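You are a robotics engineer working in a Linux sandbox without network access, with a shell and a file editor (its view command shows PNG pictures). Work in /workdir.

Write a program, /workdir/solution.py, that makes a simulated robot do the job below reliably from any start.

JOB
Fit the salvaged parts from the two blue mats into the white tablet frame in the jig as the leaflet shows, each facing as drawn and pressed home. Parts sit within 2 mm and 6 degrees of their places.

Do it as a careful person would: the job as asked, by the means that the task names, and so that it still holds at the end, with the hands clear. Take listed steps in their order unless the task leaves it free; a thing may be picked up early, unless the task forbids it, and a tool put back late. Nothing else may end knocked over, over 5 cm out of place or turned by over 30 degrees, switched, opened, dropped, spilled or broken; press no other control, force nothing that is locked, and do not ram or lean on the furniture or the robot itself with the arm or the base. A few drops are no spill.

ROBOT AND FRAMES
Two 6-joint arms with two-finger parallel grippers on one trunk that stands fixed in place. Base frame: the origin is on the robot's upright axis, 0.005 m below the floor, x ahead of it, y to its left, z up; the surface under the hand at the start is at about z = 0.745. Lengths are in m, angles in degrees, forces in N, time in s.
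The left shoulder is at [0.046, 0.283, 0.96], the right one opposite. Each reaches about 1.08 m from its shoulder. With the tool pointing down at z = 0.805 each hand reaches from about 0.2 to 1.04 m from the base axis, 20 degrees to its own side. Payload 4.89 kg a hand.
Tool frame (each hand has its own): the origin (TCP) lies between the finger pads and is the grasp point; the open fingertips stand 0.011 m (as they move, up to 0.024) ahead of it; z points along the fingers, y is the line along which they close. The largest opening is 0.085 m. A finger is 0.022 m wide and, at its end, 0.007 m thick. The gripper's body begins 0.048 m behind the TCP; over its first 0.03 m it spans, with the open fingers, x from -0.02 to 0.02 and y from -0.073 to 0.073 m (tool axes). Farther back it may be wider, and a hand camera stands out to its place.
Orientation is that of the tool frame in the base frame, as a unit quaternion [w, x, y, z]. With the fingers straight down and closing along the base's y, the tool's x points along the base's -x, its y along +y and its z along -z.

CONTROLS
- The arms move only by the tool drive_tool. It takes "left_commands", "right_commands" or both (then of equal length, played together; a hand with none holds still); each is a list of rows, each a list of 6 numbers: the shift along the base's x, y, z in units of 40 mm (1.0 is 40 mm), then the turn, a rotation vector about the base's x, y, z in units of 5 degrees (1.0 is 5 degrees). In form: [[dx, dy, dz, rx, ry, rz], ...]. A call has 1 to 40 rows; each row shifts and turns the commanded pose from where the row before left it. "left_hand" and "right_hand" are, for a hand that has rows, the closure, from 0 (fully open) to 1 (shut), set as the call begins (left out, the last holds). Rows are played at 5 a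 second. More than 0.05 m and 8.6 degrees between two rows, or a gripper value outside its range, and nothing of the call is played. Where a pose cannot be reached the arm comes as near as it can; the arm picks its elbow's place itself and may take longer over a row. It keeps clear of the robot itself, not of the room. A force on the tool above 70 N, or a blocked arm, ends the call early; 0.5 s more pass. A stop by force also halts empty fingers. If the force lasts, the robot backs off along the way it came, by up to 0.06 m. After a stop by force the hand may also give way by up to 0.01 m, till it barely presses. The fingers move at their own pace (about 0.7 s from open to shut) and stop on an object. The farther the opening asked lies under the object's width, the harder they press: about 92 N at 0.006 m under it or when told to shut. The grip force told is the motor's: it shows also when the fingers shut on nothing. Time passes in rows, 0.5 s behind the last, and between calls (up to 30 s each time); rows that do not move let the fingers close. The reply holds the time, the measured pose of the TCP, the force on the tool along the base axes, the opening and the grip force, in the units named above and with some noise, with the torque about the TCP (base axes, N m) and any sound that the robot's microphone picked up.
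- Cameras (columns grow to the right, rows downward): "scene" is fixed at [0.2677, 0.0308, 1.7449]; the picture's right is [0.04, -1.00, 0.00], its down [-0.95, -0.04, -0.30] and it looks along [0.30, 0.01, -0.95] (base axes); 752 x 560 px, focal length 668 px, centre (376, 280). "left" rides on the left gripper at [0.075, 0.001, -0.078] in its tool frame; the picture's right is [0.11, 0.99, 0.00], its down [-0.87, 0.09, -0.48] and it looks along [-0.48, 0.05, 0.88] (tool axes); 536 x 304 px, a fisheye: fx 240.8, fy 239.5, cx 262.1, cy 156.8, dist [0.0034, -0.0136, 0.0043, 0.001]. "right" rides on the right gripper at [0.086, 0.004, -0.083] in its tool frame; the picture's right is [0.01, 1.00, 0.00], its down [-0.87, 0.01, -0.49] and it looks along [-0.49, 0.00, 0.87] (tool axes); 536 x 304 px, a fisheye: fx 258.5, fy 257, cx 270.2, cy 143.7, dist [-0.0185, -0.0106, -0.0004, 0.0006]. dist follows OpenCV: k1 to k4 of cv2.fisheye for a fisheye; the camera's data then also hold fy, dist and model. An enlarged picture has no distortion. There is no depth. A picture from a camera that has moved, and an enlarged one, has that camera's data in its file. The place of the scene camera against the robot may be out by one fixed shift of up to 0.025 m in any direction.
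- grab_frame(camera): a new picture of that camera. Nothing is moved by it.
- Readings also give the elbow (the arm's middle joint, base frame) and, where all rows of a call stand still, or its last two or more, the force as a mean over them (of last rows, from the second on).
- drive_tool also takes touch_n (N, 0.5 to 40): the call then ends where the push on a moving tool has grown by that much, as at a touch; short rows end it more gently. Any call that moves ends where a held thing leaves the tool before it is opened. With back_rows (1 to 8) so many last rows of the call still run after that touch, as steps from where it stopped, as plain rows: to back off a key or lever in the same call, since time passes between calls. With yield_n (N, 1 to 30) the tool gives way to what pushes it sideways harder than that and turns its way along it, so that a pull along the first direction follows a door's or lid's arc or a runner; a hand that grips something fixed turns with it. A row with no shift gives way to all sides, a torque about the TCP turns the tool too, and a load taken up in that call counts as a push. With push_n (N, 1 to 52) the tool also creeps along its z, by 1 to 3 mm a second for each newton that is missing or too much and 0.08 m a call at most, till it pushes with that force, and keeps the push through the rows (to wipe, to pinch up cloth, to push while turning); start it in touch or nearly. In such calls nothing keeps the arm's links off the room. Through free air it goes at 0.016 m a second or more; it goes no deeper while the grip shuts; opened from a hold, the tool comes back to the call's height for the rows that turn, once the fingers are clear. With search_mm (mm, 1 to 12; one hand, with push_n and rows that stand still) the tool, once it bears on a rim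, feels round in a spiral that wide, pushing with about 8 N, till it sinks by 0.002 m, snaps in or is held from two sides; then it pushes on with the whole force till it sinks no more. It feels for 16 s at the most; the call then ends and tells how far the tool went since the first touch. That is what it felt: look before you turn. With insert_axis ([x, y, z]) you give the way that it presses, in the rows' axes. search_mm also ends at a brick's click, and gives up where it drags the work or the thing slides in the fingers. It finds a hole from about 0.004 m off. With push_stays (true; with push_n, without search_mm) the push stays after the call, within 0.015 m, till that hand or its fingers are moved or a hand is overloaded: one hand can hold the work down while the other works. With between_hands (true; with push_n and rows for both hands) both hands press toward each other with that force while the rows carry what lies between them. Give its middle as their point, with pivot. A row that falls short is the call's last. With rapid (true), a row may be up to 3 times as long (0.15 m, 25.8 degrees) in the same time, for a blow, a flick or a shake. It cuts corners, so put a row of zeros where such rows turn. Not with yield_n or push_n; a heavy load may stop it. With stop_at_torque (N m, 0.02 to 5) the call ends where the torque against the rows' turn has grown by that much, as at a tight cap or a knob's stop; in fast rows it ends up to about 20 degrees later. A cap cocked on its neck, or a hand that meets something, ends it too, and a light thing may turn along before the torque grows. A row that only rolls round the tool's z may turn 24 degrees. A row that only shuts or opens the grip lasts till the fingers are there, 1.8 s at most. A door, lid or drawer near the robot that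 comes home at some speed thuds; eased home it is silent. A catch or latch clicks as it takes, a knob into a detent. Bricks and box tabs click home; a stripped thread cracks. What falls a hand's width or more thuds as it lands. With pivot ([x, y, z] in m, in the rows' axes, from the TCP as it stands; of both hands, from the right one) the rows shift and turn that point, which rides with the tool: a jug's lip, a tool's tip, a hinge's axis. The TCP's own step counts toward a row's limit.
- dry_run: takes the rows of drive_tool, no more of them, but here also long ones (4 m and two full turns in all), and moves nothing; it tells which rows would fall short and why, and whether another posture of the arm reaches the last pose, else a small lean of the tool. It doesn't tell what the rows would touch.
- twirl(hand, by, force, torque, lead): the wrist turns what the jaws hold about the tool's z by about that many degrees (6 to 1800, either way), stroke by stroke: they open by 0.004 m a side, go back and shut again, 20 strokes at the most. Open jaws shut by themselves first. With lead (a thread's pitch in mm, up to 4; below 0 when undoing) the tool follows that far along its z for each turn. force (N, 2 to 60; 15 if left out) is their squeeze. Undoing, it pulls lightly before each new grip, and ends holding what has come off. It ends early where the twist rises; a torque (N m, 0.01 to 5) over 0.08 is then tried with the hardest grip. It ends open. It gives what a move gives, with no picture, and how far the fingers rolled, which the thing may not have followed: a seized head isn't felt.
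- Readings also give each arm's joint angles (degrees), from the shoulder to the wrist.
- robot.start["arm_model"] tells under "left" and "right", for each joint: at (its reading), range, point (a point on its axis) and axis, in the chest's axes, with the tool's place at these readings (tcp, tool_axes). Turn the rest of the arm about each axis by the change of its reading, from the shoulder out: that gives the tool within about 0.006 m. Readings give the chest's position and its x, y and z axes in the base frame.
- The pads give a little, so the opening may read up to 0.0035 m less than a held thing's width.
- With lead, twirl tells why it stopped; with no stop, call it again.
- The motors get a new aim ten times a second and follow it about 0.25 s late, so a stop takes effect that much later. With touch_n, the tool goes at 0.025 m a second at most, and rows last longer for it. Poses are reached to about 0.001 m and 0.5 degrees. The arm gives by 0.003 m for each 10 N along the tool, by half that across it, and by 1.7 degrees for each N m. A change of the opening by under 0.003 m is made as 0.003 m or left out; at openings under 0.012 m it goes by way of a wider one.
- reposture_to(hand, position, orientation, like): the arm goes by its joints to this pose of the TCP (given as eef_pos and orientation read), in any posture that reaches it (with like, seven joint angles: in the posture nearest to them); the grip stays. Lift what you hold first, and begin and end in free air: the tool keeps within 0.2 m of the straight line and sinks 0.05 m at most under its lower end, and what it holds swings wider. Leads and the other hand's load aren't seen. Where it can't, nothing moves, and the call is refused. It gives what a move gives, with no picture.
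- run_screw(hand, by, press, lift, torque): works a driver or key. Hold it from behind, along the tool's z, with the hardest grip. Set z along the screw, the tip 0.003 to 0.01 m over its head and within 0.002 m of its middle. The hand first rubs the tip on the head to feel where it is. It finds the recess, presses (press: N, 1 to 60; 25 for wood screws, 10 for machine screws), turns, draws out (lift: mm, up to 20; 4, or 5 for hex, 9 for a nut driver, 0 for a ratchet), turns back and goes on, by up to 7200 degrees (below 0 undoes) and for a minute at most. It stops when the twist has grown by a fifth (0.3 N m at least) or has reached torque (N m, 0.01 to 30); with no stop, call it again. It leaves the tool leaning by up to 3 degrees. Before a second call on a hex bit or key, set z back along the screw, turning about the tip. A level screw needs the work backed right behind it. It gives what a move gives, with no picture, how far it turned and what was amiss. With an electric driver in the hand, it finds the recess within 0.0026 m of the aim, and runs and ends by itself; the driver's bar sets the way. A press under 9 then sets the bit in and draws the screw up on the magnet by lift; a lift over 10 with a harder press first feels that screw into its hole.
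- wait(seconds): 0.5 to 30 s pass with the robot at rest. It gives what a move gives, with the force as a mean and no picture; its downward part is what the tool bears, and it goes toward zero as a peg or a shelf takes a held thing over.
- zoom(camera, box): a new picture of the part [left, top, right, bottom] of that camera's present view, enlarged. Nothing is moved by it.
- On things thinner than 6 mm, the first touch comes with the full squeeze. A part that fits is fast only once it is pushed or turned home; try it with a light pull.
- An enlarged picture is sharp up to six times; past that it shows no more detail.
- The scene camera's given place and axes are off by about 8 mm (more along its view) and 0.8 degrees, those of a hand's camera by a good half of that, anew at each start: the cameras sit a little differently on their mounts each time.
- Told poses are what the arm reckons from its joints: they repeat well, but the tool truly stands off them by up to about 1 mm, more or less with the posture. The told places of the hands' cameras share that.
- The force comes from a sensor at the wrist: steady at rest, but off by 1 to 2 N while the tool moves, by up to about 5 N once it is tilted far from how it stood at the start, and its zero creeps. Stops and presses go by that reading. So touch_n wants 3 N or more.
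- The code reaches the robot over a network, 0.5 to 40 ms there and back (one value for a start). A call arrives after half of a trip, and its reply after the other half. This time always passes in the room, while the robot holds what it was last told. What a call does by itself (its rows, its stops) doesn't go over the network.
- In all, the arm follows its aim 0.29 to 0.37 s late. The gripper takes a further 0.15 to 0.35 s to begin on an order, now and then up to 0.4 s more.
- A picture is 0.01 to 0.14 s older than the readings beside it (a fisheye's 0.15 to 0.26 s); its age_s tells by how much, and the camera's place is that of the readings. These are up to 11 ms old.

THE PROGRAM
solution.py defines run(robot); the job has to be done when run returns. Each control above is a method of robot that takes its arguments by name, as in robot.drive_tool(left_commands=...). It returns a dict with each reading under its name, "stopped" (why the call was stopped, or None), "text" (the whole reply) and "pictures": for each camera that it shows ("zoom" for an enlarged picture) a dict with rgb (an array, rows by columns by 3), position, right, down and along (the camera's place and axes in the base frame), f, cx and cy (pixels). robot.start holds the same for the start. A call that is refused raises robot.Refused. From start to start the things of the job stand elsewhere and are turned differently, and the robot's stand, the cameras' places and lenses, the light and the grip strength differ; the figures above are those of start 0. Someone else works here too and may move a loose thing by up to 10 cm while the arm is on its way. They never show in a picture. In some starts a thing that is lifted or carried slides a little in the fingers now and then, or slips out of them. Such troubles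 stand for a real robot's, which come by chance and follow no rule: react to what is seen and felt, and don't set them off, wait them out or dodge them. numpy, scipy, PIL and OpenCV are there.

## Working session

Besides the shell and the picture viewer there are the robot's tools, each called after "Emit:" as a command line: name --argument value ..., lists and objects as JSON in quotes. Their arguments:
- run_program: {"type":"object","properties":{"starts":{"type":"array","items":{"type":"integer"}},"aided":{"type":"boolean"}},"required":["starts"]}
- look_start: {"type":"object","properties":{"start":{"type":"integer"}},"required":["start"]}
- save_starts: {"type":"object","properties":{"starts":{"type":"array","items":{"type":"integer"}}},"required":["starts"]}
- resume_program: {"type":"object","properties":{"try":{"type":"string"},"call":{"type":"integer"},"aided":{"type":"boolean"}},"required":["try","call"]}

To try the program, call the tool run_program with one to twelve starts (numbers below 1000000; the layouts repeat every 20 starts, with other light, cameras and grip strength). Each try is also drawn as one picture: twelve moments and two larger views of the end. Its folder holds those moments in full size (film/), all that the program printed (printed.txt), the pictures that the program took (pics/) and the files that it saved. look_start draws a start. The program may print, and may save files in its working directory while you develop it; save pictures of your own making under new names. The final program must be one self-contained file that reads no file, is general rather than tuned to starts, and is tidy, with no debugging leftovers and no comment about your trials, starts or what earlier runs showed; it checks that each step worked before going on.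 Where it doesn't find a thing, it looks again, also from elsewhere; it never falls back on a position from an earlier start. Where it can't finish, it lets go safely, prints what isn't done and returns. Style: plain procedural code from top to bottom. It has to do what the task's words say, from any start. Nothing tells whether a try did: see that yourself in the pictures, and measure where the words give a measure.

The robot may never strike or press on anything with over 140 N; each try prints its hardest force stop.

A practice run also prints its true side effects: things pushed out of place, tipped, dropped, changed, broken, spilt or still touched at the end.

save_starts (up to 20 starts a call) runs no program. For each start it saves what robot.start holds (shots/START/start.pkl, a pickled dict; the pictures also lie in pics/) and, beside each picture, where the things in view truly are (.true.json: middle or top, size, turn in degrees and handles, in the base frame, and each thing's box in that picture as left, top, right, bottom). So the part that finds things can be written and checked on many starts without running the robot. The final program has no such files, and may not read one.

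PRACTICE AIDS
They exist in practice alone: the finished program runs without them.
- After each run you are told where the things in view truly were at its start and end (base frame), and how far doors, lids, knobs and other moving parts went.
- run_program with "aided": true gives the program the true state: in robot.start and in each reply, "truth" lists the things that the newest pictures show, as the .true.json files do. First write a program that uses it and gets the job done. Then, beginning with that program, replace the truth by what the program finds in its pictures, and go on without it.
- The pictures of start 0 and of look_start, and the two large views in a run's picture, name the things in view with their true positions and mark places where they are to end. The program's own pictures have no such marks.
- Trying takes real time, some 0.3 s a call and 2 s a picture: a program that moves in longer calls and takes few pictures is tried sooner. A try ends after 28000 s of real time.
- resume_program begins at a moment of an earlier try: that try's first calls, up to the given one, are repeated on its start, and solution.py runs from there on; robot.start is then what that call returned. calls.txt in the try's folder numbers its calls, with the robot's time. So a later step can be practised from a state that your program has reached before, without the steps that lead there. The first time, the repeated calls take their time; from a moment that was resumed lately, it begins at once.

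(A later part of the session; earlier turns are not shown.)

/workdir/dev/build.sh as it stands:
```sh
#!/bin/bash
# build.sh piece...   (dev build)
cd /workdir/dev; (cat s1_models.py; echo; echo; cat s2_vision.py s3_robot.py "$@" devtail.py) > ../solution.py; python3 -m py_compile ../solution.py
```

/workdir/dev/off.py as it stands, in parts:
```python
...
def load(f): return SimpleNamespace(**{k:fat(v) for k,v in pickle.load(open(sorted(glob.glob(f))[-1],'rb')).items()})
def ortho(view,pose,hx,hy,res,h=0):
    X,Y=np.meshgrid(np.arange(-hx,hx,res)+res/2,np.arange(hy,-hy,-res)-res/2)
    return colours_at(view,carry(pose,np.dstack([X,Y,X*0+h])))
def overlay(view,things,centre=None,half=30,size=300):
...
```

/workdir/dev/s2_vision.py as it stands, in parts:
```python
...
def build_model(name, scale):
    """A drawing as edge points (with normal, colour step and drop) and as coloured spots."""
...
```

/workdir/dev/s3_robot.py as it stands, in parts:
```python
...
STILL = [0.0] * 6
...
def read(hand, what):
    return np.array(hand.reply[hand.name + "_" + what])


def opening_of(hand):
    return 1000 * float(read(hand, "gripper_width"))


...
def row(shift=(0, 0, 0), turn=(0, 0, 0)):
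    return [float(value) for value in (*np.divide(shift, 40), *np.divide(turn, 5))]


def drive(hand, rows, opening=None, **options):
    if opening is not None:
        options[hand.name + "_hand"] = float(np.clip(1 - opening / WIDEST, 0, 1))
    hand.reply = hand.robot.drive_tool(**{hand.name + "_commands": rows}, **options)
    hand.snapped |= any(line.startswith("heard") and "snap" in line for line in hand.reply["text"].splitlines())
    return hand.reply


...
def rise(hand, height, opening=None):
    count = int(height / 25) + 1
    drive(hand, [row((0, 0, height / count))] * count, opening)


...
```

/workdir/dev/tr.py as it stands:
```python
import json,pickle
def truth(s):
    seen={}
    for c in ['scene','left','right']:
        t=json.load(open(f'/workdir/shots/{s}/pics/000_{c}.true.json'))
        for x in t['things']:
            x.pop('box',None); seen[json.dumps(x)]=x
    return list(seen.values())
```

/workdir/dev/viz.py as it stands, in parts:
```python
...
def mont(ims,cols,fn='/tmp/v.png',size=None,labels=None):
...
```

```bash
cd /workdir/dev && python3 sm.py ../runs/017_start4*
```

```text
../runs/017_start40

  49 chargi t0.5 g17/3.9 h0.8(-0.1,-0.2) L2.1 R[-0.3 -0.3 -0.1] T0.8 *snap* P14 
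  83 main   t-0.5 g17/3.2 h0.9(-0.5,1.2) L3.5 R[-0.1 0.3 0.1] *snap* T-0.0 P1 
 115 square t0.2 g16/3.4 h0.9(0.0,-0.1) L2.4 R[0.3 -0.2 -0.2] T1.4 *snap* P19 
 149 long   t0.3 g16/2.7 h0.7(0.2,-0.3) L2.5 R[-0.4 -0.1 0.1] T1.6 *snap* P49 
 188 flex   t-0.0 g16/5.1 h0.6(-0.2,0.2) L3.3 R[-0.3 -0.0 -0.6] *snap* T-0.1 P1 
 219 headph t0.0 g39/4.4 h0.9(0.1,-0.2) L1.5 R[-0.3 0.1 -0.4] T1.6 *snap* P38 
 257 side   g53/3.3 *thud* ERR the left arm was stopped: stopped in row 6 (left hand): the held thing left the tool; the commanded pose is now the measured one 
 270 side   q0.63 g54/-2.9 L1.8 P16 q0.60 R[-0.0 -1.5 0.1] 
 298 side   q0.62 q0.65 g55/3.0 L8.3 P13 q0.62 R[0.6 -5.8 0.2] 
 325 side   q0.62 q0.64 g54/3.2 L8.8 P16 q0.60 R[-1.1 -0.1 -0.1] T7.3 P53 q0.64 R[-0.5 -3.2 0.2] 
 370 side   q0.63 q0.64 g54/3.8 L9.2 P16 q0.59 R[-1.1 -6.0 -0.1] 
 397 side   q0.60 q0.63 g46/2.7 ERR the fingers missed the side key 
 407 side   q0.60 q0.65 g41/2.7 ERR the fingers missed the side key 631 real 1043.158 cpu 174.097 
../runs/017_start42

  48 chargi t-0.0 g20/3.5 h0.8(0.0,0.1) L2.4 R[0.0 0.2 -0.1] T1.3 *snap* P13 
  81 main   t-1.0 g21/4.4 h1.0(-0.1,-0.9) L2.5 R[-0.2 0.1 0.1] *snap* T-0.6 P2 
 113 square t-0.7 g20/2.7 h1.0(-0.8,0.4) L2.6 R[-0.1 -0.0 -0.1] *snap* T-0.7 P1 
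 144 long   t0.2 g21/4.1 h0.8(-0.5,0.5) L1.8 R[-0.2 -0.2 -0.5] T0.8 *snap* P14 
 177 flex   t-0.4 g16/5.8 h0.6(-0.1,-0.1) L4.4 R[0.3 -0.1 1.2] *snap* T-0.4 P1 
 208 headph t0.7 g22/3.3 h0.7(-0.4,0.1) L0.5 R[0.2 0.3 -0.1] T0.9 *snap* P38 
 246 side   g71/3.2 L0.9 *snap* P5 R[0.1 -0.3 -0.2] 
 270 camera t0.4 g38/4.2 F0.84(-0.2,-0.1,1.3) F0.80(-0.3,-0.0,0.1) ERR the frame is not to be seen 
 292 camera q0.17 ERR the camera module is not where it was S0.37 S0.29 S0.71 S0.26 S0.32 S0.34 S0.35 S0.00 S0.45 S0.25 S0.00 
 352 camera t-3.7 g38/4.0 h0.8(-0.1,-0.2) L0.3 R[0.3 -0.5 -0.2] T-1.4 *snap* P14 
 386 aerial t0.2 g20/4.2 h0.9(-0.0,-0.0) L1.7 R[0.0 0.1 -0.9] T-0.7 *snap* P43 
 424 buzzer t0.7 g18/4.4 h0.7(-0.1,-0.6) L1.3 R[-0.4 -0.0 -1.3] T0.4 *snap* P14 
 457 narrow t-0.3 g21/4.0 h0.8(-0.2,0.0) L2.8 R[0.0 0.4 -0.5] T0.5 *snap* P8 
 490 speake t0.4 g20/4.3 h0.9(-0.1,-0.4) L1.6 R[-0.0 0.1 -0.0] T1.6 P51 flat-0.0/0.0 
 538 speake t-0.7 g21/3.3 h0.6(0.5,0.0) L1.4 R[-0.1 0.3 -0.1] T0.6 P52 flat0.2/0.2 
 586 batter t0.5 g20/4.4 h1.0(-0.0,-0.2) L1.1 R[0.1 -0.1 -0.1] T0.6 P52 flat0.1/0.3 
 633 batter t-0.0 g18/3.3 h1.0(0.0,0.1) L0.9 R[-0.1 0.1 -0.0] T0.4 P51 flat0.2/0.4 979 real 1366.938 cpu 239.974 
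../runs/017_start43
spot:flex 0.479 spot:headphone 0.436 
  44 chargi t0.3 g31/3.9 h1.0(-0.5,0.6) L2.2 R[0.2 0.3 0.4] *snap* T0.1 P0 
  75 main   t0.2 g31/3.7 h1.0(0.4,0.1) L1.6 R[-0.3 0.3 -0.1] T0.2 *snap* P6 
 108 square t0.2 g30/4.3 h0.9(0.1,-0.1) L2.7 R[0.1 -0.4 -0.1] *snap* T-0.3 P1 
 139 long   t-0.1 g31/3.4 h0.9(-0.5,-0.1) L3.7 R[-0.1 -0.5 -0.9] T1.1 *snap* P6 
 171 flex   t1.0 g30/5.5 h0.6(0.0,0.2) L4.0 R[0.0 0.4 -0.6] T1.1 *snap* P13 S0.50 S0.46 S0.34 S0.45 S0.04 S0.06 S0.22 S0.25 
 246 headph t0.0 g62/3.0 h0.4(0.6,-0.4) s0.4(2.0,0.9) L0.9 R[-0.2 -0.1 0.5] T0.9 *snap* P20 
 281 side   g85/4.7 L1.2 P21 R[-0.3 0.1 -0.3] *snap* T0.4 P1 
 314 camera t0.6 g46/4.2 h0.6(0.2,0.1) L0.4 R[-0.1 0.3 0.5] T1.4 *snap* P32 
 350 aerial t-0.1 g31/4.4 h0.9(0.0,-0.2) L3.0 R[-0.4 0.1 -1.5] T0.7 *snap* P15 
 383 buzzer t-0.1 g28/4.3 h0.7(-0.0,-0.4) L0.9 R[0.0 0.4 -0.1] T1.2 *snap* P20 
 417 narrow t2.1 g30/4.4 h0.9(-0.2,0.5) L2.1 R[-0.1 0.4 -0.3] *snap* T0.4 P0 
 449 speake t0.3 g34/3.7 h0.9(-0.0,0.4) L1.0 R[0.1 -0.4 -0.0] T1.4 P51 flat0.1/0.2 
 497 speake t0.5 g30/3.4 h0.9(-0.6,-0.0) L1.4 R[-0.1 0.6 0.5] T0.8 P56 flat-0.1/-0.1 
 545 batter t0.3 g31/4.1 h1.0(0.2,0.0) L1.5 R[0.0 -0.4 0.1] T0.2 P56 flat0.1/0.3 
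 592 batter t-0.6 g33/3.9 h0.9(-0.3,-0.1) L2.3 R[-0.3 -0.3 -0.1] T0.2 P53 flat0.4/0.5 937 real 1335.988 cpu 226.097 
../runs/017_start46

  45 chargi t-1.2 g23/4.5 ERR the right arm was stopped: stopped in row 24 (right hand): the held thing left the tool; the commanded pose is now the measured one 
  62 chargi q0.03 ERR the charging board is not where it was S0.79 S0.81 S0.74 
  83 chargi t0.2 g2/1.2 ERR the fingers missed the charging board 
  97 chargi t0.0 g3/1.0 ERR the fingers missed the charging board 
 111 chargi t-0.4 g2/1.0 ERR the fingers missed the charging board 
 125 chargi t-0.6 g3/1.2 ERR the fingers missed the charging board 
 139 chargi t-0.7 g2/1.2 ERR the fingers missed the charging board 296 real 602.070 cpu 190.943 
../runs/017_start47
spot:aerial 0.494 
  49 chargi t0.4 g19/4.9 h0.8(0.1,-0.1) L3.6 R[0.1 0.3 -0.4] T1.5 *snap* P37 
  86 main   t-0.9 g19/3.8 h1.0(0.4,-0.4) L2.7 R[-0.1 -0.3 0.1] T0.8 *snap* P24 
 122 square t-0.1 g19/4.4 h0.8(0.2,-0.1) L3.8 R[-6.1 2.8 -18.9] 
 148 square t1.3 g19/3.5 h0.8(-0.1,-0.4) L2.4 R[-0.3 0.8 0.3] T0.1 P52 R[-0.3 -0.4 -0.3] T0.1 P52 
 209 square t-0.8 g4/0.4 ERR the fingers missed the square shield can 
 223 square t-0.2 g16/1.5 ERR the square shield can slipped out 
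 239 square t-0.4 g0/0.5 ERR the fingers missed the square shield can 
 253 square t0.4 g0/0.9 ERR the fingers missed the square shield can 
 267 square t1.1 g0/0.4 ERR the fingers missed the square shield can 420 real 755.354 cpu 153.669 
```

View /workdir/runs/017_start40/film.png

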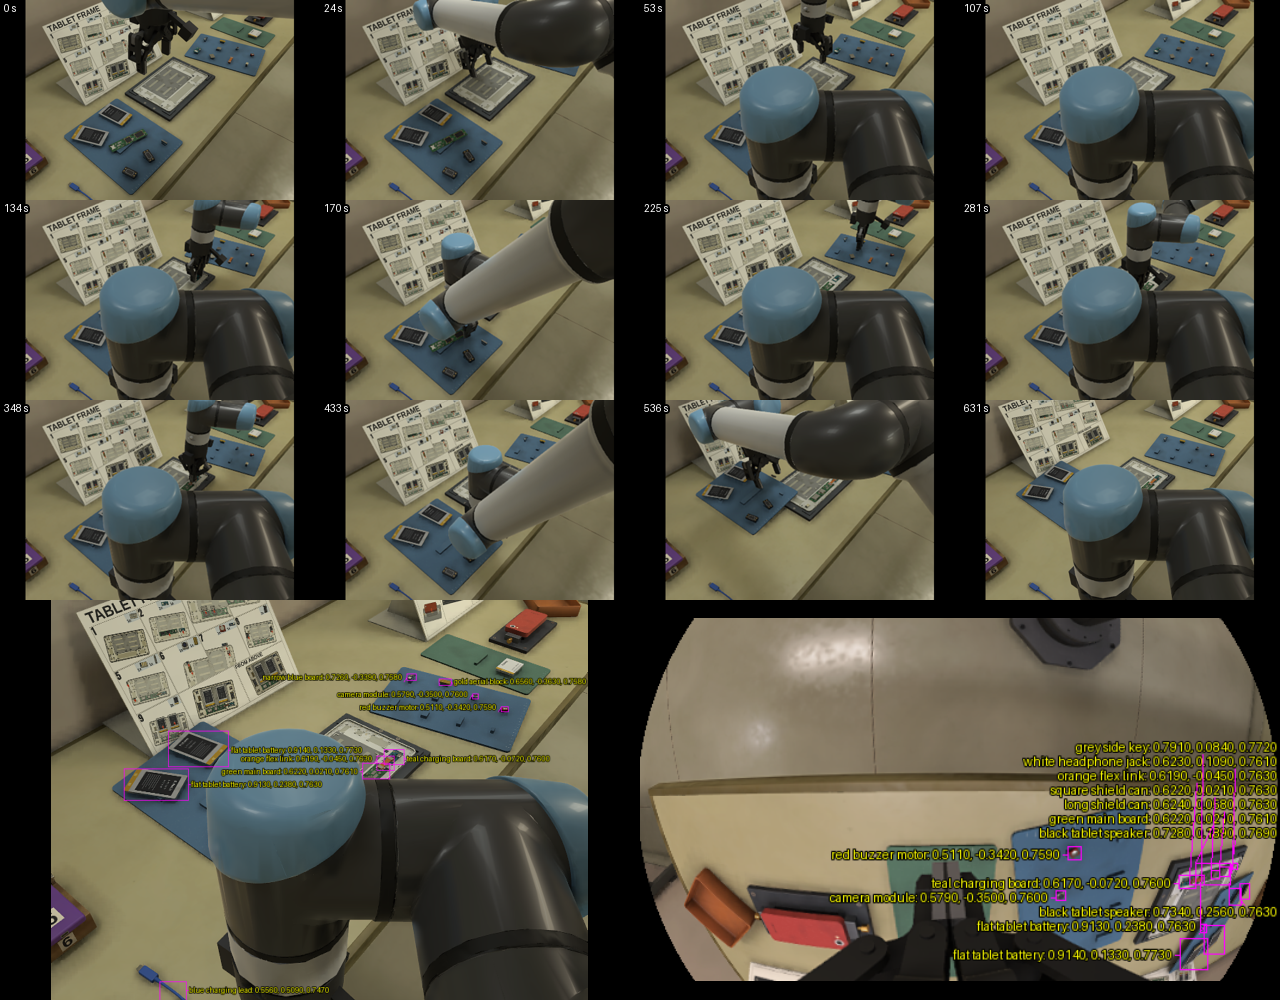

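```bash
cd /workdir/runs && show(){ awk -v a=$2 -v b=$3 '$1>=a && $1<=b' $1/log.txt | sed -e 's/the force on the tool changed by as much as was asked.*/TOUCH/' | cut -c1-210; }; show 017_start47 130 146; echo; show 017_start47 162 208
```

```text
130 217    . l 1  [561.6 373.3 776.7] [ 0.4 -0.1 -0.9] w 0.0 g 37 
131 218    . l 3 {'left_hand': 0.64} [561.8 374.6 773.8] [ 0.4  0.2 -0.4] w 29.9 g 0 
132 219    . l 1 {'left_hand': 0.64} [561.8 374.6 773.9] [ 0.4  0.4 -0.6] w 29.9 g 0 
133 221    . l 8 {'touch_n': 4} [561.6 374.4 765.3] [-0.4  0.   0.6] w 29.9 g 0 
134 223    . l 1 {'left_hand': 0.82} [561.3 374.3 765.3] [-0.8 -0.2  0.7] w 18.5 g 19 
134 223 grip 0.154 19.3 depth 4.424 [-0.8 -0.2  0.7] <0.40 -0.41 -22.07 | -0.23 -0.16 -0.01>
135 224    . l 2  [561.4 374.6 771.6] [ 0.4  0.5 -0.1] w 18.5 g 19 
136 224    . l 1  [561.3 375.  795.1] [-0.1 -0.3 -0.7] w 18.5 g 19 
137 227    . l 11  [552.6 107.4 797.6] [ 0.1  0.8 -0.2] w 18.5 g 19 
138 227 frame 1.000 <0.16 0.36 0.40 | 0.11 -0.03 -0.10>
139 229    . l 4  [552.1 108.  783.1] [-0.4 -0.2 -0.4] w 18.5 g 19 
140 229 frame 1.000 <-0.03 -0.10 0.29 | -0.01 -0.01 -0.00>
141 229 hover 0.839 <0.20 -0.15 0.01 | 0.13 -0.20 -0.07> grip 19.0
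142 230    . l 3  [553.4 108.  780.9] [0.7 0.4 0.2] w 18.5 g 19 
143 231    . l 3 {'touch_n': 4} [553.4 108.2 778.3] [ 0.9  0.  -0.1] w 18.5 g 19 
143 231 landed <0.14 0.66 3.78 | 0.14 0.36 0.07> tips 1.961 [ 0.9  0.  -0.1] False
144 233    . l 1 {'left_hand': 0.74} [553.4 108.2 778.3] [1.3 0.3 0.2] w 22.4 g 0 
145 234    . l 1  [553.7 108.3 801.5] [-0.1  0.3 -0.7] w 22.4 g 0 
146 236    . l 11 {'left_hand': 0.0} [572.5 112.1 820.9] [-0.3  0.7 -0.8] w 85.3 g 0 

162 256    . l 1  [553.  114.5 796.8] [0.5 0.6 0. ] w 18.5 g 19 
163 257    . l 5  [553.1 107.6 798.6] [ 0.   1.  -0.2] w 18.5 g 19 
164 257 frame 0.998 <-0.38 0.22 0.00 | 0.19 0.45 0.79>
165 259    . l 4  [553.3 107.2 783.2] [ 0.2 -0.1 -0.5] w 18.5 g 20 
166 259 frame 1.000 <-0.25 0.10 0.15 | 0.02 0.03 0.04>
167 259 hover 0.831 <-0.10 -0.41 -0.00 | -0.56 -0.09 0.12> grip 19.7
168 260    . l 3  [553.3 108.6 781.1] [ 0.1 -0.4 -0.1] w 18.5 g 19 
169 262    . l 5 {'touch_n': 4} [553.3 108.5 776.8] [0.3 0.5 1.2] w 18.5 g 19 
169 262 landed <-0.51 0.35 2.39 | -0.15 0.10 -0.11> tips 1.418 [0.3 0.5 1.2] False
170 263    . l 1 {'left_hand': 0.74} [553.4 108.5 776. ] [0.  0.1 0.6] w 22.4 g 0 
171 264    . l 1  [553.2 108.6 799.8] [-0.4  0.4 -0.5] w 22.4 g 0 
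172 267    . l 11 {'left_hand': 0.0} [572.9 112.4 820.1] [-0.3 -0.2 -0.9] w 85.3 g 0 
173 267 frame 1.000 <0.27 -0.18 -0.16 | 0.02 -0.06 -0.00>
174 267   see 0.982 <-0.43 0.64 0.89 | 0.29 -0.85 -1.39>
174 267 released <-0.34 0.76 -0.02 | 0.29 -0.85 -1.39>
175 270    . l 11 {'left_hand': 1.0} [554.  108.5 784.9] [-0.3  0.  -0.4] w 0.0 g 41 
176 271    . l 1 {'left_hand': 1.0} [554.  108.5 785. ] [-0.3  0.1  0.1] w 0.0 g 41 
177 274    . l 12 {'touch_n': 4} [554.2 108.3 777.7] [0.  0.3 0.8] w 0.0 g 41 stopped in row 11 (left hand): TOUCH
177 274 top 0.066 False
178 275    . l 4 {'push_n': 8} [554.2 108.3 777.4] [-1.5  0.9  7.3] w 0.0 g 41 
179 277    . l 4 {'push_n': 14} [554.1 108.2 777.2] [-0.6  1.7 13.6] w 0.0 g 41 
180 278    . l 4 {'push_n': 20} [554.2 108.3 777. ] [-1.5 -1.3 18.4] w 0.0 g 41 
181 279    . l 4 {'push_n': 26} [554.2 108.2 776.8] [-1.9  1.1 27.6] w 0.0 g 40 
182 281    . l 4 {'push_n': 32} [554.1 108.3 776.8] [-1.  -0.1 31.7] w 0.0 g 41 
183 282    . l 4 {'push_n': 38} [554.2 108.3 776.8] [-2.4 -0.1 36.8] w 0.0 g 41 
184 284    . l 4 {'push_n': 44} [554.  108.2 776.7] [-0.9  0.9 45.1] w 0.0 g 41 
185 285    . l 4 {'push_n': 50} [554.  108.2 776.6] [-2.4  1.1 49.9] w 0.0 g 41 
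186 287    . l 4 {'push_n': 52} [554.  108.  776.6] [-1.1  3.3 51.7] w 0.0 g 40 
187 288    . l 4 {'push_n': 52} [554.  108.1 776.6] [-1.   0.  51.8] w 0.0 g 40 
187 288 pressed [-1.   0.  51.8] False [-5.  2.  0.]
188 290    . l 5  [554.2 108.1 777.3] [-0.6 -0.2  2.5] w 0.0 g 41 
189 291    . l 2  [554.2 108.4 816.5] [ 0.4  0.  -0.9] w 0.0 g 41 
190 294    . l 11 {'left_hand': 0.0} [572.4 111.7 819.6] [-0.5  0.3 -1.1] w 84.8 g 0 
191 294 frame 1.000 <0.34 -0.08 -0.10 | 0.01 0.01 0.04>
192 294   see 0.969 <-0.33 -0.49 0.70 | 179.66 0.93 1.54>
192 294 released <-0.26 -0.40 0.01 | -0.34 -0.93 -1.54>
193 297    . l 11 {'left_hand': 1.0} [552.1 108.5 784.7] [0.3 0.2 0.4] w 0.0 g 40 
194 298    . l 1 {'left_hand': 1.0} [552.1 108.5 784.7] [0.3 0.  0.6] w 0.0 g 41 
195 300    . l 12 {'touch_n': 4} [552.1 108.3 777.6] [0.1 0.2 1.3] w 0.0 g 41 stopped in row 11 (left hand): TOUCH
195 300 top 0.110 False
196 304    . l 14 {'push_n': 5} [552.4 109.  777.3] [-1.2  0.7  4.8] w 0.0 g 41 
197 307    . l 14 {'push_n': 5} [552.  107.3 777.3] [-2.5 -0.4  6.9] w 0.0 g 40 
198 308    . l 4 {'push_n': 8} [551.9 107.3 777.3] [-0.5 -0.1  8.3] w 0.0 g 40 
199 310    . l 4 {'push_n': 14} [552.  107.3 777. ] [-2.5  0.7 16. ] w 0.0 g 41 
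200 311    . l 4 {'push_n': 20} [552.  107.4 777. ] [-1.9 -0.2 19.9] w 0.0 g 41 
201 313    . l 4 {'push_n': 26} [551.9 107.3 776.9] [-1.7  2.2 26.5] w 0.0 g 40 
202 314    . l 4 {'push_n': 32} [551.8 107.4 776.8] [ 0.4 -1.5 33.1] w 0.0 g 41 
203 316    . l 4 {'push_n': 38} [551.7 107.5 776.8] [-1.   2.7 38.1] w 0.0 g 41 
204 317    . l 4 {'push_n': 44} [551.7 107.5 776.8] [-1.6 -0.5 42.8] w 0.0 g 40 
205 318    . l 4 {'push_n': 50} [551.6 107.4 776.7] [-2.2  1.9 49.4] w 0.0 g 41 
206 320    . l 4 {'push_n': 52} [551.5 107.5 776.7] [ 1.4 -1.8 51.1] w 0.0 g 41 
207 321    . l 4 {'push_n': 52} [551.6 107.4 776.7] [-2.   1.8 51.9] w 0.0 g 41 
207 321 pressed [-2.   1.8 51.9] False [-5.  1.  0.]
208 323    . l 5  [552.3 107.7 777.4] [-1.9 -0.6  3.2] w 0.0 g 41 
```

```bash
cd /workdir/dev && cat > show.sh <<'E'
#!/bin/bash
awk -v a=$2 -v b=$3 '$1>=a && $1<=b' /workdir/runs/$1/log.txt | sed -e 's/(.* hand): the force on the tool changed by as much as was asked.*/TOUCH/' -e 's/  */ /g' -e "s/'//g" | cut -c1-${4:-200}
E
chmod +x show.sh; ./show.sh 017_start46 53 61; ./show.sh 017_start46 86 97; echo; ./show.sh 017_start40 262 270; cat > t10.py <<'E'
exec(open('off.py').read())
ims=[];lab=[]
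for s,pat in ((47,'k01[24]*square*'),(47,'k01[67]*square*'),(47,'k021[01]*square*'),(46,'k008*see*'),(40,'k02[57]*see*side*'),(42,'k035*see*'),(43,'k02[456]*[er]_headph*')):
    for f in sorted(glob.glob(f'../runs/017_start{s}/{pat}')):
        d=load(f);n=os.path.basename(f).split('_',2)[2][:-4].replace('_',' ');m=build_model(n,d.scale)
        ims.append(overlay(d.views[0],[(m,d.pose)],half=35 if s==46 else 22,size=230));lab.append(f'{s} '+os.path.basename(f)[1:11])
mont(ims,6,labels=lab)
E
python3 t10.py
```

```text
53 119 . r 1 [ 674.9 -214.7 782.4] [ 0.1 0.3 -0.3] w 0.0 g 61 
54 121 . r 3 {right_hand: 0.39} [ 675.9 -213.9 778.6] [0.2 0.1 0.2] w 52.0 g 0 
55 122 . r 1 {right_hand: 0.39} [ 675.9 -213.9 778.5] [0.4 0. 0.3] w 52.0 g 0 
56 124 . r 9 {touch_n: 4} [ 676.2 -214. 769.4] [0. 0.3 0.2] w 52.0 g 0 
57 125 . r 1 {right_hand: 0.57} [ 676.2 -214. 769.4] [0.1 0.2 0.1] w 39.6 g 23 
57 125 grip 0.019 22.6 depth 4.525 [0.1 0.2 0.1] <-0.46 0.17 -19.96 | 90.21 -0.11 -0.12>
58 126 . r 2 [ 676. -214.2 775. ] [ 0.3 -0.4 0.2] w 39.6 g 24 
59 127 . r 1 [ 675.8 -214.1 794.3] [ 0.1 0. -0.5] w 39.6 g 23 
60 132 . r 25 [598. -55.3 794.1] [ 0.2 0. -0.1] w 36.0 g 0 stopped in row 24 (right hand): the held thing left the tool; the commanded pose is now the measured one
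60 132 ERR the right arm was stopped: stopped in row 24 (right hand): the held thing left the tool; the commanded pose is now the measured one
61 133 . l 1 [399.8 504. 946. ] [-0.2 0. 0.1] w 84.8 g 0 
86 203 . r 5 [606.8 -74.1 794.8] [ 0.5 0.1 -0.4] w 85.3 g 0 
87 203 see 0.806 <-0.14 0.07 -1.06 | 0.44 -1.08 2.76>
87 203 seen <607.17 -74.32 753.45 | -119.05 0.00 0.00> moved <0.99 0.29 3.04 | -0.55 0.00 0.00>
88 206 . r 3 {right_hand: 1.0} [607.1 -74.5 785.4] [-0.1 0. 0.3] w 0.0 g 54 
89 206 . r 1 {right_hand: 1.0} [607.1 -74.5 785.4] [-0.1 0. 0. ] w 0.0 g 53 
90 209 . r 12 {touch_n: 4} [607. -74.7 780.1] [-0.2 -0.1 0. ] w 0.0 g 55 stopped in row 9 TOUCH
90 209 touched 0.198
91 210 . r 1 [607. -74.6 787.2] [ 0.4 0. -0.4] w 0.0 g 54 
92 211 . r 3 {right_hand: 0.39} [607.3 -74.5 783.4] [0.4 0.3 0.1] w 52.0 g 0 
93 212 . r 1 {right_hand: 0.39} [607.3 -74.6 783.2] [0.4 0.6 0.1] w 52.0 g 0 
94 214 . r 8 {touch_n: 4} [607.2 -74.4 775.9] [0.6 0. 2. ] w 52.0 g 0 
95 215 . r 1 {right_hand: 0.57} [606.8 -75.3 777.8] [-1.7 -2.4 7. ] w 37.2 g 2 
95 215 grip -2.381 2.5 depth 1.209 [-1.7 -2.4 7. ] <0.01 0.12 -22.35 | -90.23 0.17 0.19>
95 215 ERR the fingers missed the charging board
96 216 . l 1 [399.5 503.7 946.8] [ 0.4 -0.1 0.2] w 84.8 g 0 
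97 217 . r 3 [606.8 -73.9 834.5] [ 0.3 0. -0.5] w 37.2 g 0 
97 217 ===== charging board right -29.050 0.559

262 415 . l 3 {left_hand: 0.81} [546.9 236.5 789.1] [0.5 0.5 0.9] w 16.3 g 0 
263 416 . l 1 {left_hand: 0.81} [546.9 236.5 789.1] [0.6 0.2 0.9] w 16.3 g 0 
264 418 . l 7 {touch_n: 4} [547.1 236.4 782.1] [0.6 0. 0.8] w 16.3 g 0 
265 420 . l 1 {left_hand: 0.99} [547.1 236.4 782.1] [0.4 0.1 0.7] w 4.0 g 53 
265 420 grip -0.116 52.8 depth 3.261 [0.4 0.1 0.7] <-0.43 0.63 -25.89 | -90.05 -0.23 -0.23>
266 421 . l 2 [547.1 236.2 788.3] [ 0.5 -0.1 0.3] w 4.0 g 53 
267 422 . l 1 [547. 236.4 808.2] [0.4 0. 0.3] w 4.0 g 53 
268 424 . l 10 [666. 161.5 808.2] [0.6 0.2 0.5] w 0.0 g 41 heard: thud / stopped in row 6 (left hand): the held thing left the tool; the commanded pose is now the measured one
268 424 ERR the left arm was stopped: stopped in row 6 (left hand): the held thing left the tool; the commanded pose is now the measured one
269 425 . l 2 [665.7 161.8 838.8] [0.4 0.3 0.6] w 0.0 g 41 
270 425 . r 1 [ 399.4 -502.9 946.5] [ 0.3 -0.1 0. ] w 0.0 g 46 
270 425 ===== side key left -1.770 -3.033
```

View /tmp/v.png

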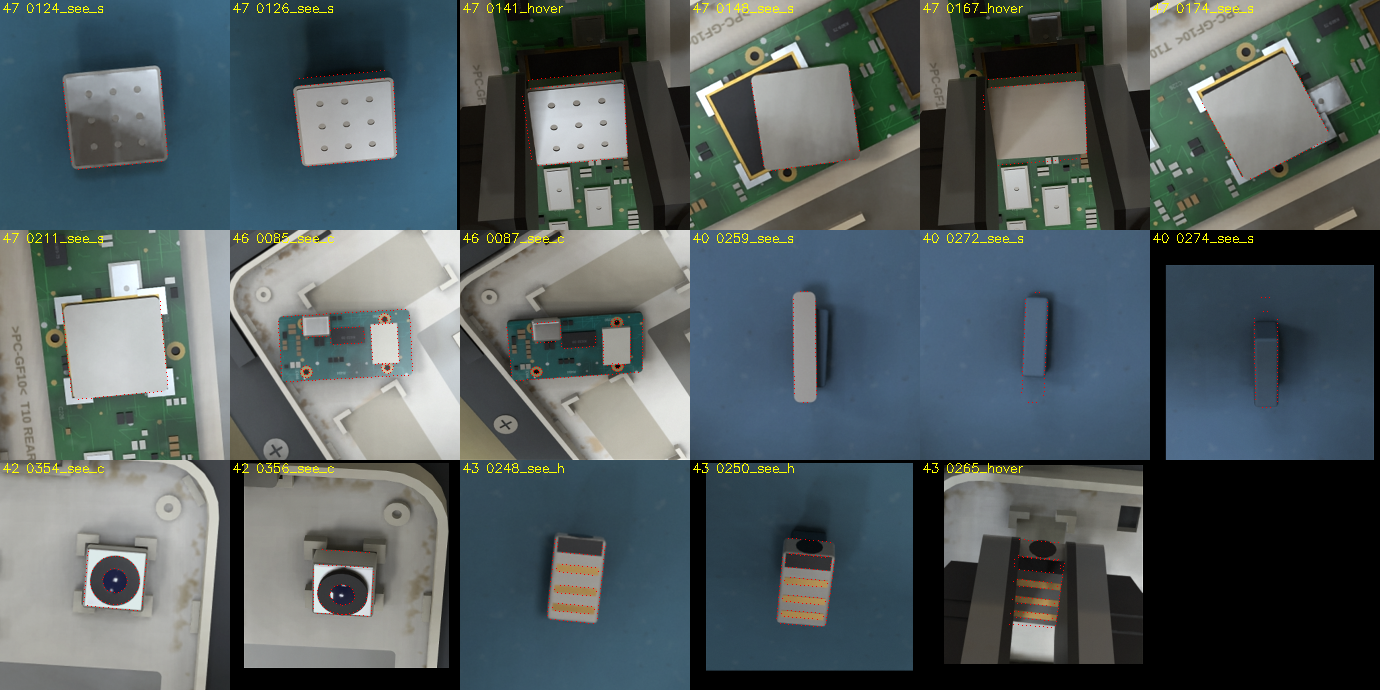

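```bash
cd /workdir/dev && ./show.sh 017_start40 278 284 150; grep calibrate ../runs/017_start46/log.txt; cat > x6.py <<'E'

def run(robot):
    hand = SimpleNamespace(robot=robot, name="left", reply=robot.start, snapped=False)
    ims=[]
    def pic():
        ims.append(cv2.resize(robot.zoom(camera="left", box=[200,100,340,240])["pictures"]["zoom"]["rgb"],(300,300)))
    pic()
    drive(hand,[STILL],22.5); pic()
    rise(hand,24); pic()
    cv2.imwrite("seq.png",np.hstack(ims)[...,::-1])
E
./build.sh x6.py
```

```text
278 436 . l 3 {push_n: 8} [550.5 239.2 772.9] [-1.4 0.4 8.1] w 16.0 g 0 
279 438 . l 1 {left_hand: 0.99} [550.5 238.8 773. ] [-0.4 -0.2 9.1] w 4.4 g 54 
279 438 grip 0.284 54.2 depth -2.884 [-0.4 -0.2 9.1] <-0.05 -0.27 -31.95 | -90.31 0.01 0.11>
280 439 . l 2 [550.6 238.7 774.6] [ 1.2 0. -3. ] w 4.4 g 54 
281 440 . l 2 [550.4 238.5 811.5] [ 0.5 0. -4.7] w 4.7 g 55 
282 443 . l 10 [725.7 122.5 815.1] [-2.6 0.3 -3.1] w 4.7 g 54 
283 443 frame 0.882 <-0.68 0.51 0.12 | 0.05 -0.03 0.03>
284 445 . l 4 [724.2 121.9 799.9] [-12.8 -2. 1.5] w 4.7 g 54 
19 32 calibrate left 6 [ 2.54 -0.36  6.28  0.3  -0.21 -0.02] 989.360 <652.44 25.81 752.18 | -89.53 -0.00 0.05>
37 66 calibrate right 6 [-0.78  3.09 -3.33  0.25 -0.18  0.12] 989.707 <652.84 25.20 751.00 | -89.44 0.05 -0.06>
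```

Emit:
resume_program --try "017_start47" --call 143

```text
start 47: the program ran to its end; ended at 234 s after 5 calls; force stops 0; side effects: none; picture: runs/018_start47/film.png
truly, at the start (base frame, m): flat tablet battery middle [0.654, -0.104, 0.744], turned 129.0 degrees; flat tablet battery middle [0.684, -0.21, 0.744], turned 122.0 degrees; black tablet speaker middle [0.634, 0.431, 0.746], turned -27.0 degrees; black tablet speaker middle [0.504, -0.205, 0.745], turned -51.0 degrees; green main board middle [0.576, -0.194, 0.744], turned -69.0 degrees; teal charging board middle [0.479, -0.153, 0.744], turned -165.0 degrees; long shield can middle [0.558, 0.431, 0.744], turned 88.0 degrees; square shield can middle [0.561, 0.374, 0.744], turned -86.0 degrees; orange flex link middle [0.486, 0.423, 0.744], turned -88.0 degrees; white headphone jack middle [0.418, 0.422, 0.746], turned -102.0 degrees; gold aerial block middle [0.636, 0.335, 0.745], turned 151.0 degrees; camera module middle [0.49, 0.333, 0.746], turned 78.0 degrees; red buzzer motor middle [0.427, 0.346, 0.746], turned -87.0 degrees; narrow blue board middle [0.564, 0.308, 0.745], turned -159.0 degrees; grey side key middle [0.519, -0.271, 0.745], turned 106.0 degrees; blue parts mat middle [0.524, 0.372, 0.737], turned -88.0 degrees
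truly, at the end (base frame, m): flat tablet battery middle [0.654, -0.104, 0.744], turned 129.0 degrees; flat tablet battery middle [0.684, -0.21, 0.744], turned 122.0 degrees; black tablet speaker middle [0.635, 0.431, 0.746], turned -27.0 degrees; black tablet speaker middle [0.504, -0.205, 0.745], turned -51.0 degrees; green main board middle [0.553, 0.108, 0.75], turned -68.0 degrees; teal charging board middle [0.589, 0.018, 0.749], turned -69.0 degrees; long shield can middle [0.558, 0.431, 0.744], turned 88.0 degrees; square shield can middle [0.553, 0.114, 0.754], turned -86.0 degrees; orange flex link middle [0.486, 0.423, 0.744], turned -88.0 degrees; white headphone jack middle [0.418, 0.422, 0.746], turned -102.0 degrees; gold aerial block middle [0.636, 0.335, 0.745], turned 151.0 degrees; camera module middle [0.49, 0.333, 0.746], turned 78.0 degrees; red buzzer motor middle [0.427, 0.346, 0.746], turned -87.0 degrees; narrow blue board middle [0.564, 0.308, 0.745], turned -159.0 degrees; grey side key middle [0.519, -0.271, 0.745], turned 106.0 degrees; bare tablet frame middle [0.612, 0.116, 0.75], turned -68.0 degrees
```

View /workdir/runs/018_start47/seq.png

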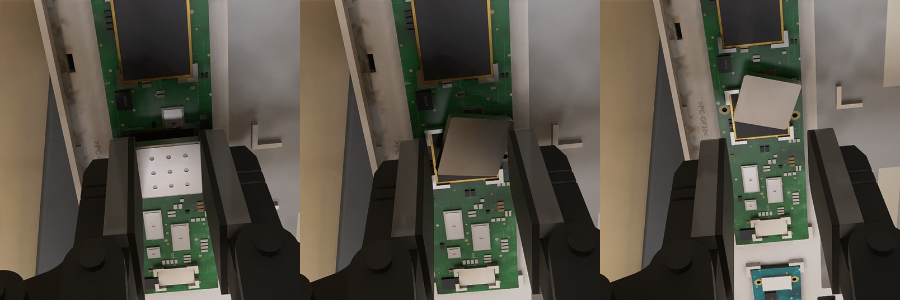

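```bash
cd /workdir/dev && cat > x6.py <<'E'

def run(robot):
    name = "left" if robot.start["left_eef_pos"][2] < robot.start["right_eef_pos"][2] else "right"
    hand = SimpleNamespace(robot=robot, name=name, reply=robot.start, snapped=False)
    ims=[]
    def pic(box=[150,70,390,304]):
        r=robot.zoom(camera=name, box=box)
        ims.append(cv2.resize(r["pictures"]["zoom"]["rgb"],(500,500)))
        print([(t["centre"],t["yaw"],t["tilt"]) for t in robot.grab_frame(camera=name)["truth"] if ("key" if name=="left" else "teal") in t["name"]])
    pic()
    d=np.array((8.4,-5.3,0)) if name=="left" else np.array((-4.4,9,0))
    drive(hand,[row((0,0,-12))])
    for i in range(3):
        r=drive(hand,[row(d)]*7); print(r["time"],read(hand,"eef_pos"),opening_of(hand),read(hand,"grasp_force"),r["stopped"],"heard" in r["text"], [k for k in r if k not in robot.start])
        if r["stopped"]: break
    pic()
    cv2.imwrite("seq.png",np.hstack(ims)[...,::-1])
E
./build.sh x6.py
```

```text
(no output)
```

Emit:
resume_program --try "017_start40" --call 267 --aided true

```text
start 40: the program ran to its end; ended at 423 s after 6 calls; force stops 0; side effects: none; picture: runs/019_start40/film.png
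truly, at the start (base frame, m): flat tablet battery middle [0.741, 0.346, 0.758], turned 109.0 degrees; flat tablet battery middle [0.739, 0.238, 0.758], turned -87.0 degrees; black tablet speaker middle [0.564, 0.373, 0.758], turned 97.0 degrees; black tablet speaker middle [0.555, 0.302, 0.758], turned 67.0 degrees; green main board middle [0.638, 0.292, 0.758], turned 69.0 degrees; teal charging board middle [0.71, -0.238, 0.758], turned -89.0 degrees; long shield can middle [0.639, -0.235, 0.758], turned 138.0 degrees; square shield can middle [0.642, -0.303, 0.758], turned -76.0 degrees; orange flex link middle [0.567, -0.256, 0.758], turned -81.0 degrees; white headphone jack middle [0.502, -0.266, 0.759], turned -81.0 degrees; gold aerial block middle [0.656, -0.362, 0.758], turned -81.0 degrees; camera module middle [0.579, -0.349, 0.76], turned 106.0 degrees; red buzzer motor middle [0.51, -0.341, 0.759], turned 126.0 degrees; narrow blue board middle [0.725, -0.337, 0.758], turned 90.0 degrees; grey side key middle [0.547, 0.237, 0.758], turned -92.0 degrees; blue parts mat middle [0.611, -0.303, 0.751], turned -81.0 degrees
truly, at the end (base frame, m): flat tablet battery middle [0.741, 0.346, 0.758], turned 109.0 degrees; flat tablet battery middle [0.739, 0.238, 0.758], turned -87.0 degrees; black tablet speaker middle [0.564, 0.374, 0.758], turned 97.0 degrees; black tablet speaker middle [0.555, 0.302, 0.758], turned 67.0 degrees; green main board middle [0.622, 0.023, 0.761], turned -93.0 degrees; teal charging board middle [0.617, -0.07, 0.76], turned -93.0 degrees; long shield can middle [0.624, 0.06, 0.763], turned 87.0 degrees; square shield can middle [0.622, 0.023, 0.763], turned -3.0 degrees; orange flex link middle [0.619, -0.043, 0.763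], turned -94.0 degrees; white headphone jack middle [0.623, 0.111, 0.761], turned -93.0 degrees; gold aerial block middle [0.656, -0.363, 0.758], turned -82.0 degrees; camera module middle [0.579, -0.35, 0.76], turned 106.0 degrees; red buzzer motor middle [0.511, -0.342, 0.759], turned 126.0 degrees; narrow blue board middle [0.726, -0.339, 0.758], turned 90.0 degrees; grey side key middle [0.549, 0.28, 0.751], turned -161.0 degrees; blue parts mat middle [0.659, 0.295, 0.75], turned -95.0 degrees
[([0.547, 0.236, 0.784], -92.0, 8)]
423.0 [0.55 0.24 0.8 ] 0.0 39.9 stopped in row 1 (left hand): the held thing left the tool; the commanded pose is now the measured one False ['stopped in row 1 (left hand)']
[([0.549, 0.28, 0.751], -161.0, 90)]
```

Emit:
resume_program --try "017_start46" --call 59 --aided true

```text
start 46: the program ran to its end; ended at 134 s after 8 calls; force stops 0; side effects: tb charge is still touched; picture: runs/020_start46/film.png
truly, at the start (base frame, m): flat tablet battery middle [0.711, 0.331, 0.752], turned 78.0 degrees; flat tablet battery middle [0.712, 0.235, 0.752], turned 108.0 degrees; black tablet speaker middle [0.519, 0.329, 0.752], turned -96.0 degrees; black tablet speaker middle [0.52, 0.277, 0.752], turned -90.0 degrees; green main board middle [0.604, 0.272, 0.752], turned 92.0 degrees; teal charging board middle [0.677, -0.213, 0.751], turned 90.0 degrees; long shield can middle [0.61, -0.207, 0.75], turned -64.0 degrees; square shield can middle [0.618, -0.27, 0.75], turned 67.0 degrees; orange flex link middle [0.546, -0.225, 0.75], turned -84.0 degrees; white headphone jack middle [0.477, -0.226, 0.752], turned 92.0 degrees; gold aerial block middle [0.614, -0.323, 0.751], turned 109.0 degrees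; camera module middle [0.549, -0.306, 0.752], turned -86.0 degrees; red buzzer motor middle [0.484, -0.293, 0.752], turned -105.0 degrees; narrow blue board middle [0.684, -0.301, 0.751], turned -59.0 degrees; grey side key middle [0.52, 0.213, 0.752], turned -88.0 degrees; blue parts mat middle [0.581, -0.266, 0.744], turned -86.0 degrees
truly, at the end (base frame, m): flat tablet battery middle [0.711, 0.331, 0.752], turned 78.0 degrees; flat tablet battery middle [0.712, 0.235, 0.752], turned 108.0 degrees; black tablet speaker middle [0.519, 0.329, 0.752], turned -96.0 degrees; black tablet speaker middle [0.52, 0.277, 0.752], turned -90.0 degrees; green main board middle [0.604, 0.272, 0.752], turned 92.0 degrees; teal charging board middle [0.584, -0.024, 0.763], turned 90.0 degrees; long shield can middle [0.61, -0.207, 0.75], turned -64.0 degrees; square shield can middle [0.618, -0.27, 0.75], turned 67.0 degrees; orange flex link middle [0.546, -0.225, 0.75], turned -84.0 degrees; white headphone jack middle [0.477, -0.226, 0.752], turned 92.0 degrees; gold aerial block middle [0.614, -0.323, 0.751], turned 109.0 degrees; camera module middle [0.549, -0.306, 0.752], turned -86.0 degrees; red buzzer motor middle [0.484, -0.293, 0.752], turned -105.0 degrees; narrow blue board middle [0.684, -0.301, 0.751], turned -59.0 degrees; grey side key middle [0.52, 0.213, 0.752], turned -88.0 degrees; bare tablet frame middle [0.653, 0.025, 0.753], turned -89.0 degrees
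[([0.676, -0.214, 0.776], 90.0, 0)]
130.2 [ 0.64 -0.15  0.78] 39.6 23.2 None False []
132.3 [ 0.61 -0.09  0.78] 39.6 23.1 None False []
134.4 [ 0.58 -0.02  0.78] 39.6 22.7 None False []
[([0.584, -0.024, 0.763], 90.0, 0)]
```

```bash
cd /workdir/dev && ./show.sh 017_start47 216 222 150;./show.sh 017_start47 232 237 150; cat > t10.py <<'E'
exec(open('off.py').read())
fs=sorted(glob.glob('../runs/017_start42/k*search*'))
d0=load('../runs/017_start42/k*survey*')
d=load(fs[3])
m=d0.middles[0]
ims=[ortho(d0.views[0],m,150,115,0.45),ortho(d.views[0],m,150,115,0.45)]
ims=[i*1.4 for i in ims]
x=load('../runs/013_start9/k*released_charging*')
ims+= [ortho(x.wides[i],x.frames[i],150*x.scale,115*x.scale,0.45*x.scale) for i in (1,2)]
mont(ims,2)
E
python3 t10.py
```

```text
216 333 . l 12 {touch_n: 4} [553.3 108.6 777.7] [ 0.3 -0.2 1.1] w 0.0 g 41 stopped in row 11 TOUCH
216 333 touched -0.757
217 334 . l 1 [552.9 108.5 784.8] [ 0. 0.1 -0.7] w 0.0 g 40 
218 335 . l 3 {left_hand: 0.64} [554.2 107.4 781.6] [ 0. 0.5 -0.3] w 29.9 g 0 
219 336 . l 1 {left_hand: 0.64} [554.2 107.4 781.6] [-0.1 0.2 -0.1] w 29.9 g 0 
220 338 . l 7 {touch_n: 4} [554.4 107.4 774.4] [0.2 0.3 0.5] w 29.9 g 0 
221 340 . l 1 {left_hand: 0.82} [554.2 107. 777.6] [-2.4 0. 7.3] w 15.6 g 4 
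221 340 grip -2.746 3.5 depth 0.388 [-2.4 0. 7.3] <-0.65 -0.51 -22.66 | 0.31 -0.03 0.16>
221 340 ERR the fingers missed the square shield can
222 341 . l 3 [554.3 107.2 826.4] [-0.2 -0.2 -1. ] w 14.8 g 0 stopped in row 3 (left hand): the held thing left the tool; the commanded pose is now th
232 353 . l 3 {left_hand: 0.64} [554.2 108.2 782.2] [ 0.3 0.3 -0.2] w 29.9 g 0 
233 353 . l 1 {left_hand: 0.64} [554.3 108.2 782.3] [ 0. 0.3 -0.2] w 29.9 g 0 
234 356 . l 8 {touch_n: 4} [554.4 108.2 774.3] [-0.4 0. 0.3] w 29.9 g 0 
235 357 . l 1 {left_hand: 0.82} [554.3 108. 776.4] [ 0.3 -1.2 4.5] w 17.2 g 16 
235 357 grip -1.146 15.9 depth 1.456 [ 0.3 -1.2 4.5] <0.04 -0.22 -22.96 | 0.01 0.09 -0.06>
236 358 . l 2 [553.8 108.3 780.2] [-0.7 -0.8 0.1] w 13.3 g 0 stopped in row 2 (left hand): the held thing left the tool; the commanded pose is now the
237 360 . l 1 [554. 108.4 796. ] [ 0.1 0.3 -0.2] w 16.1 g 0 
237 360 ERR the square shield can slipped out
```

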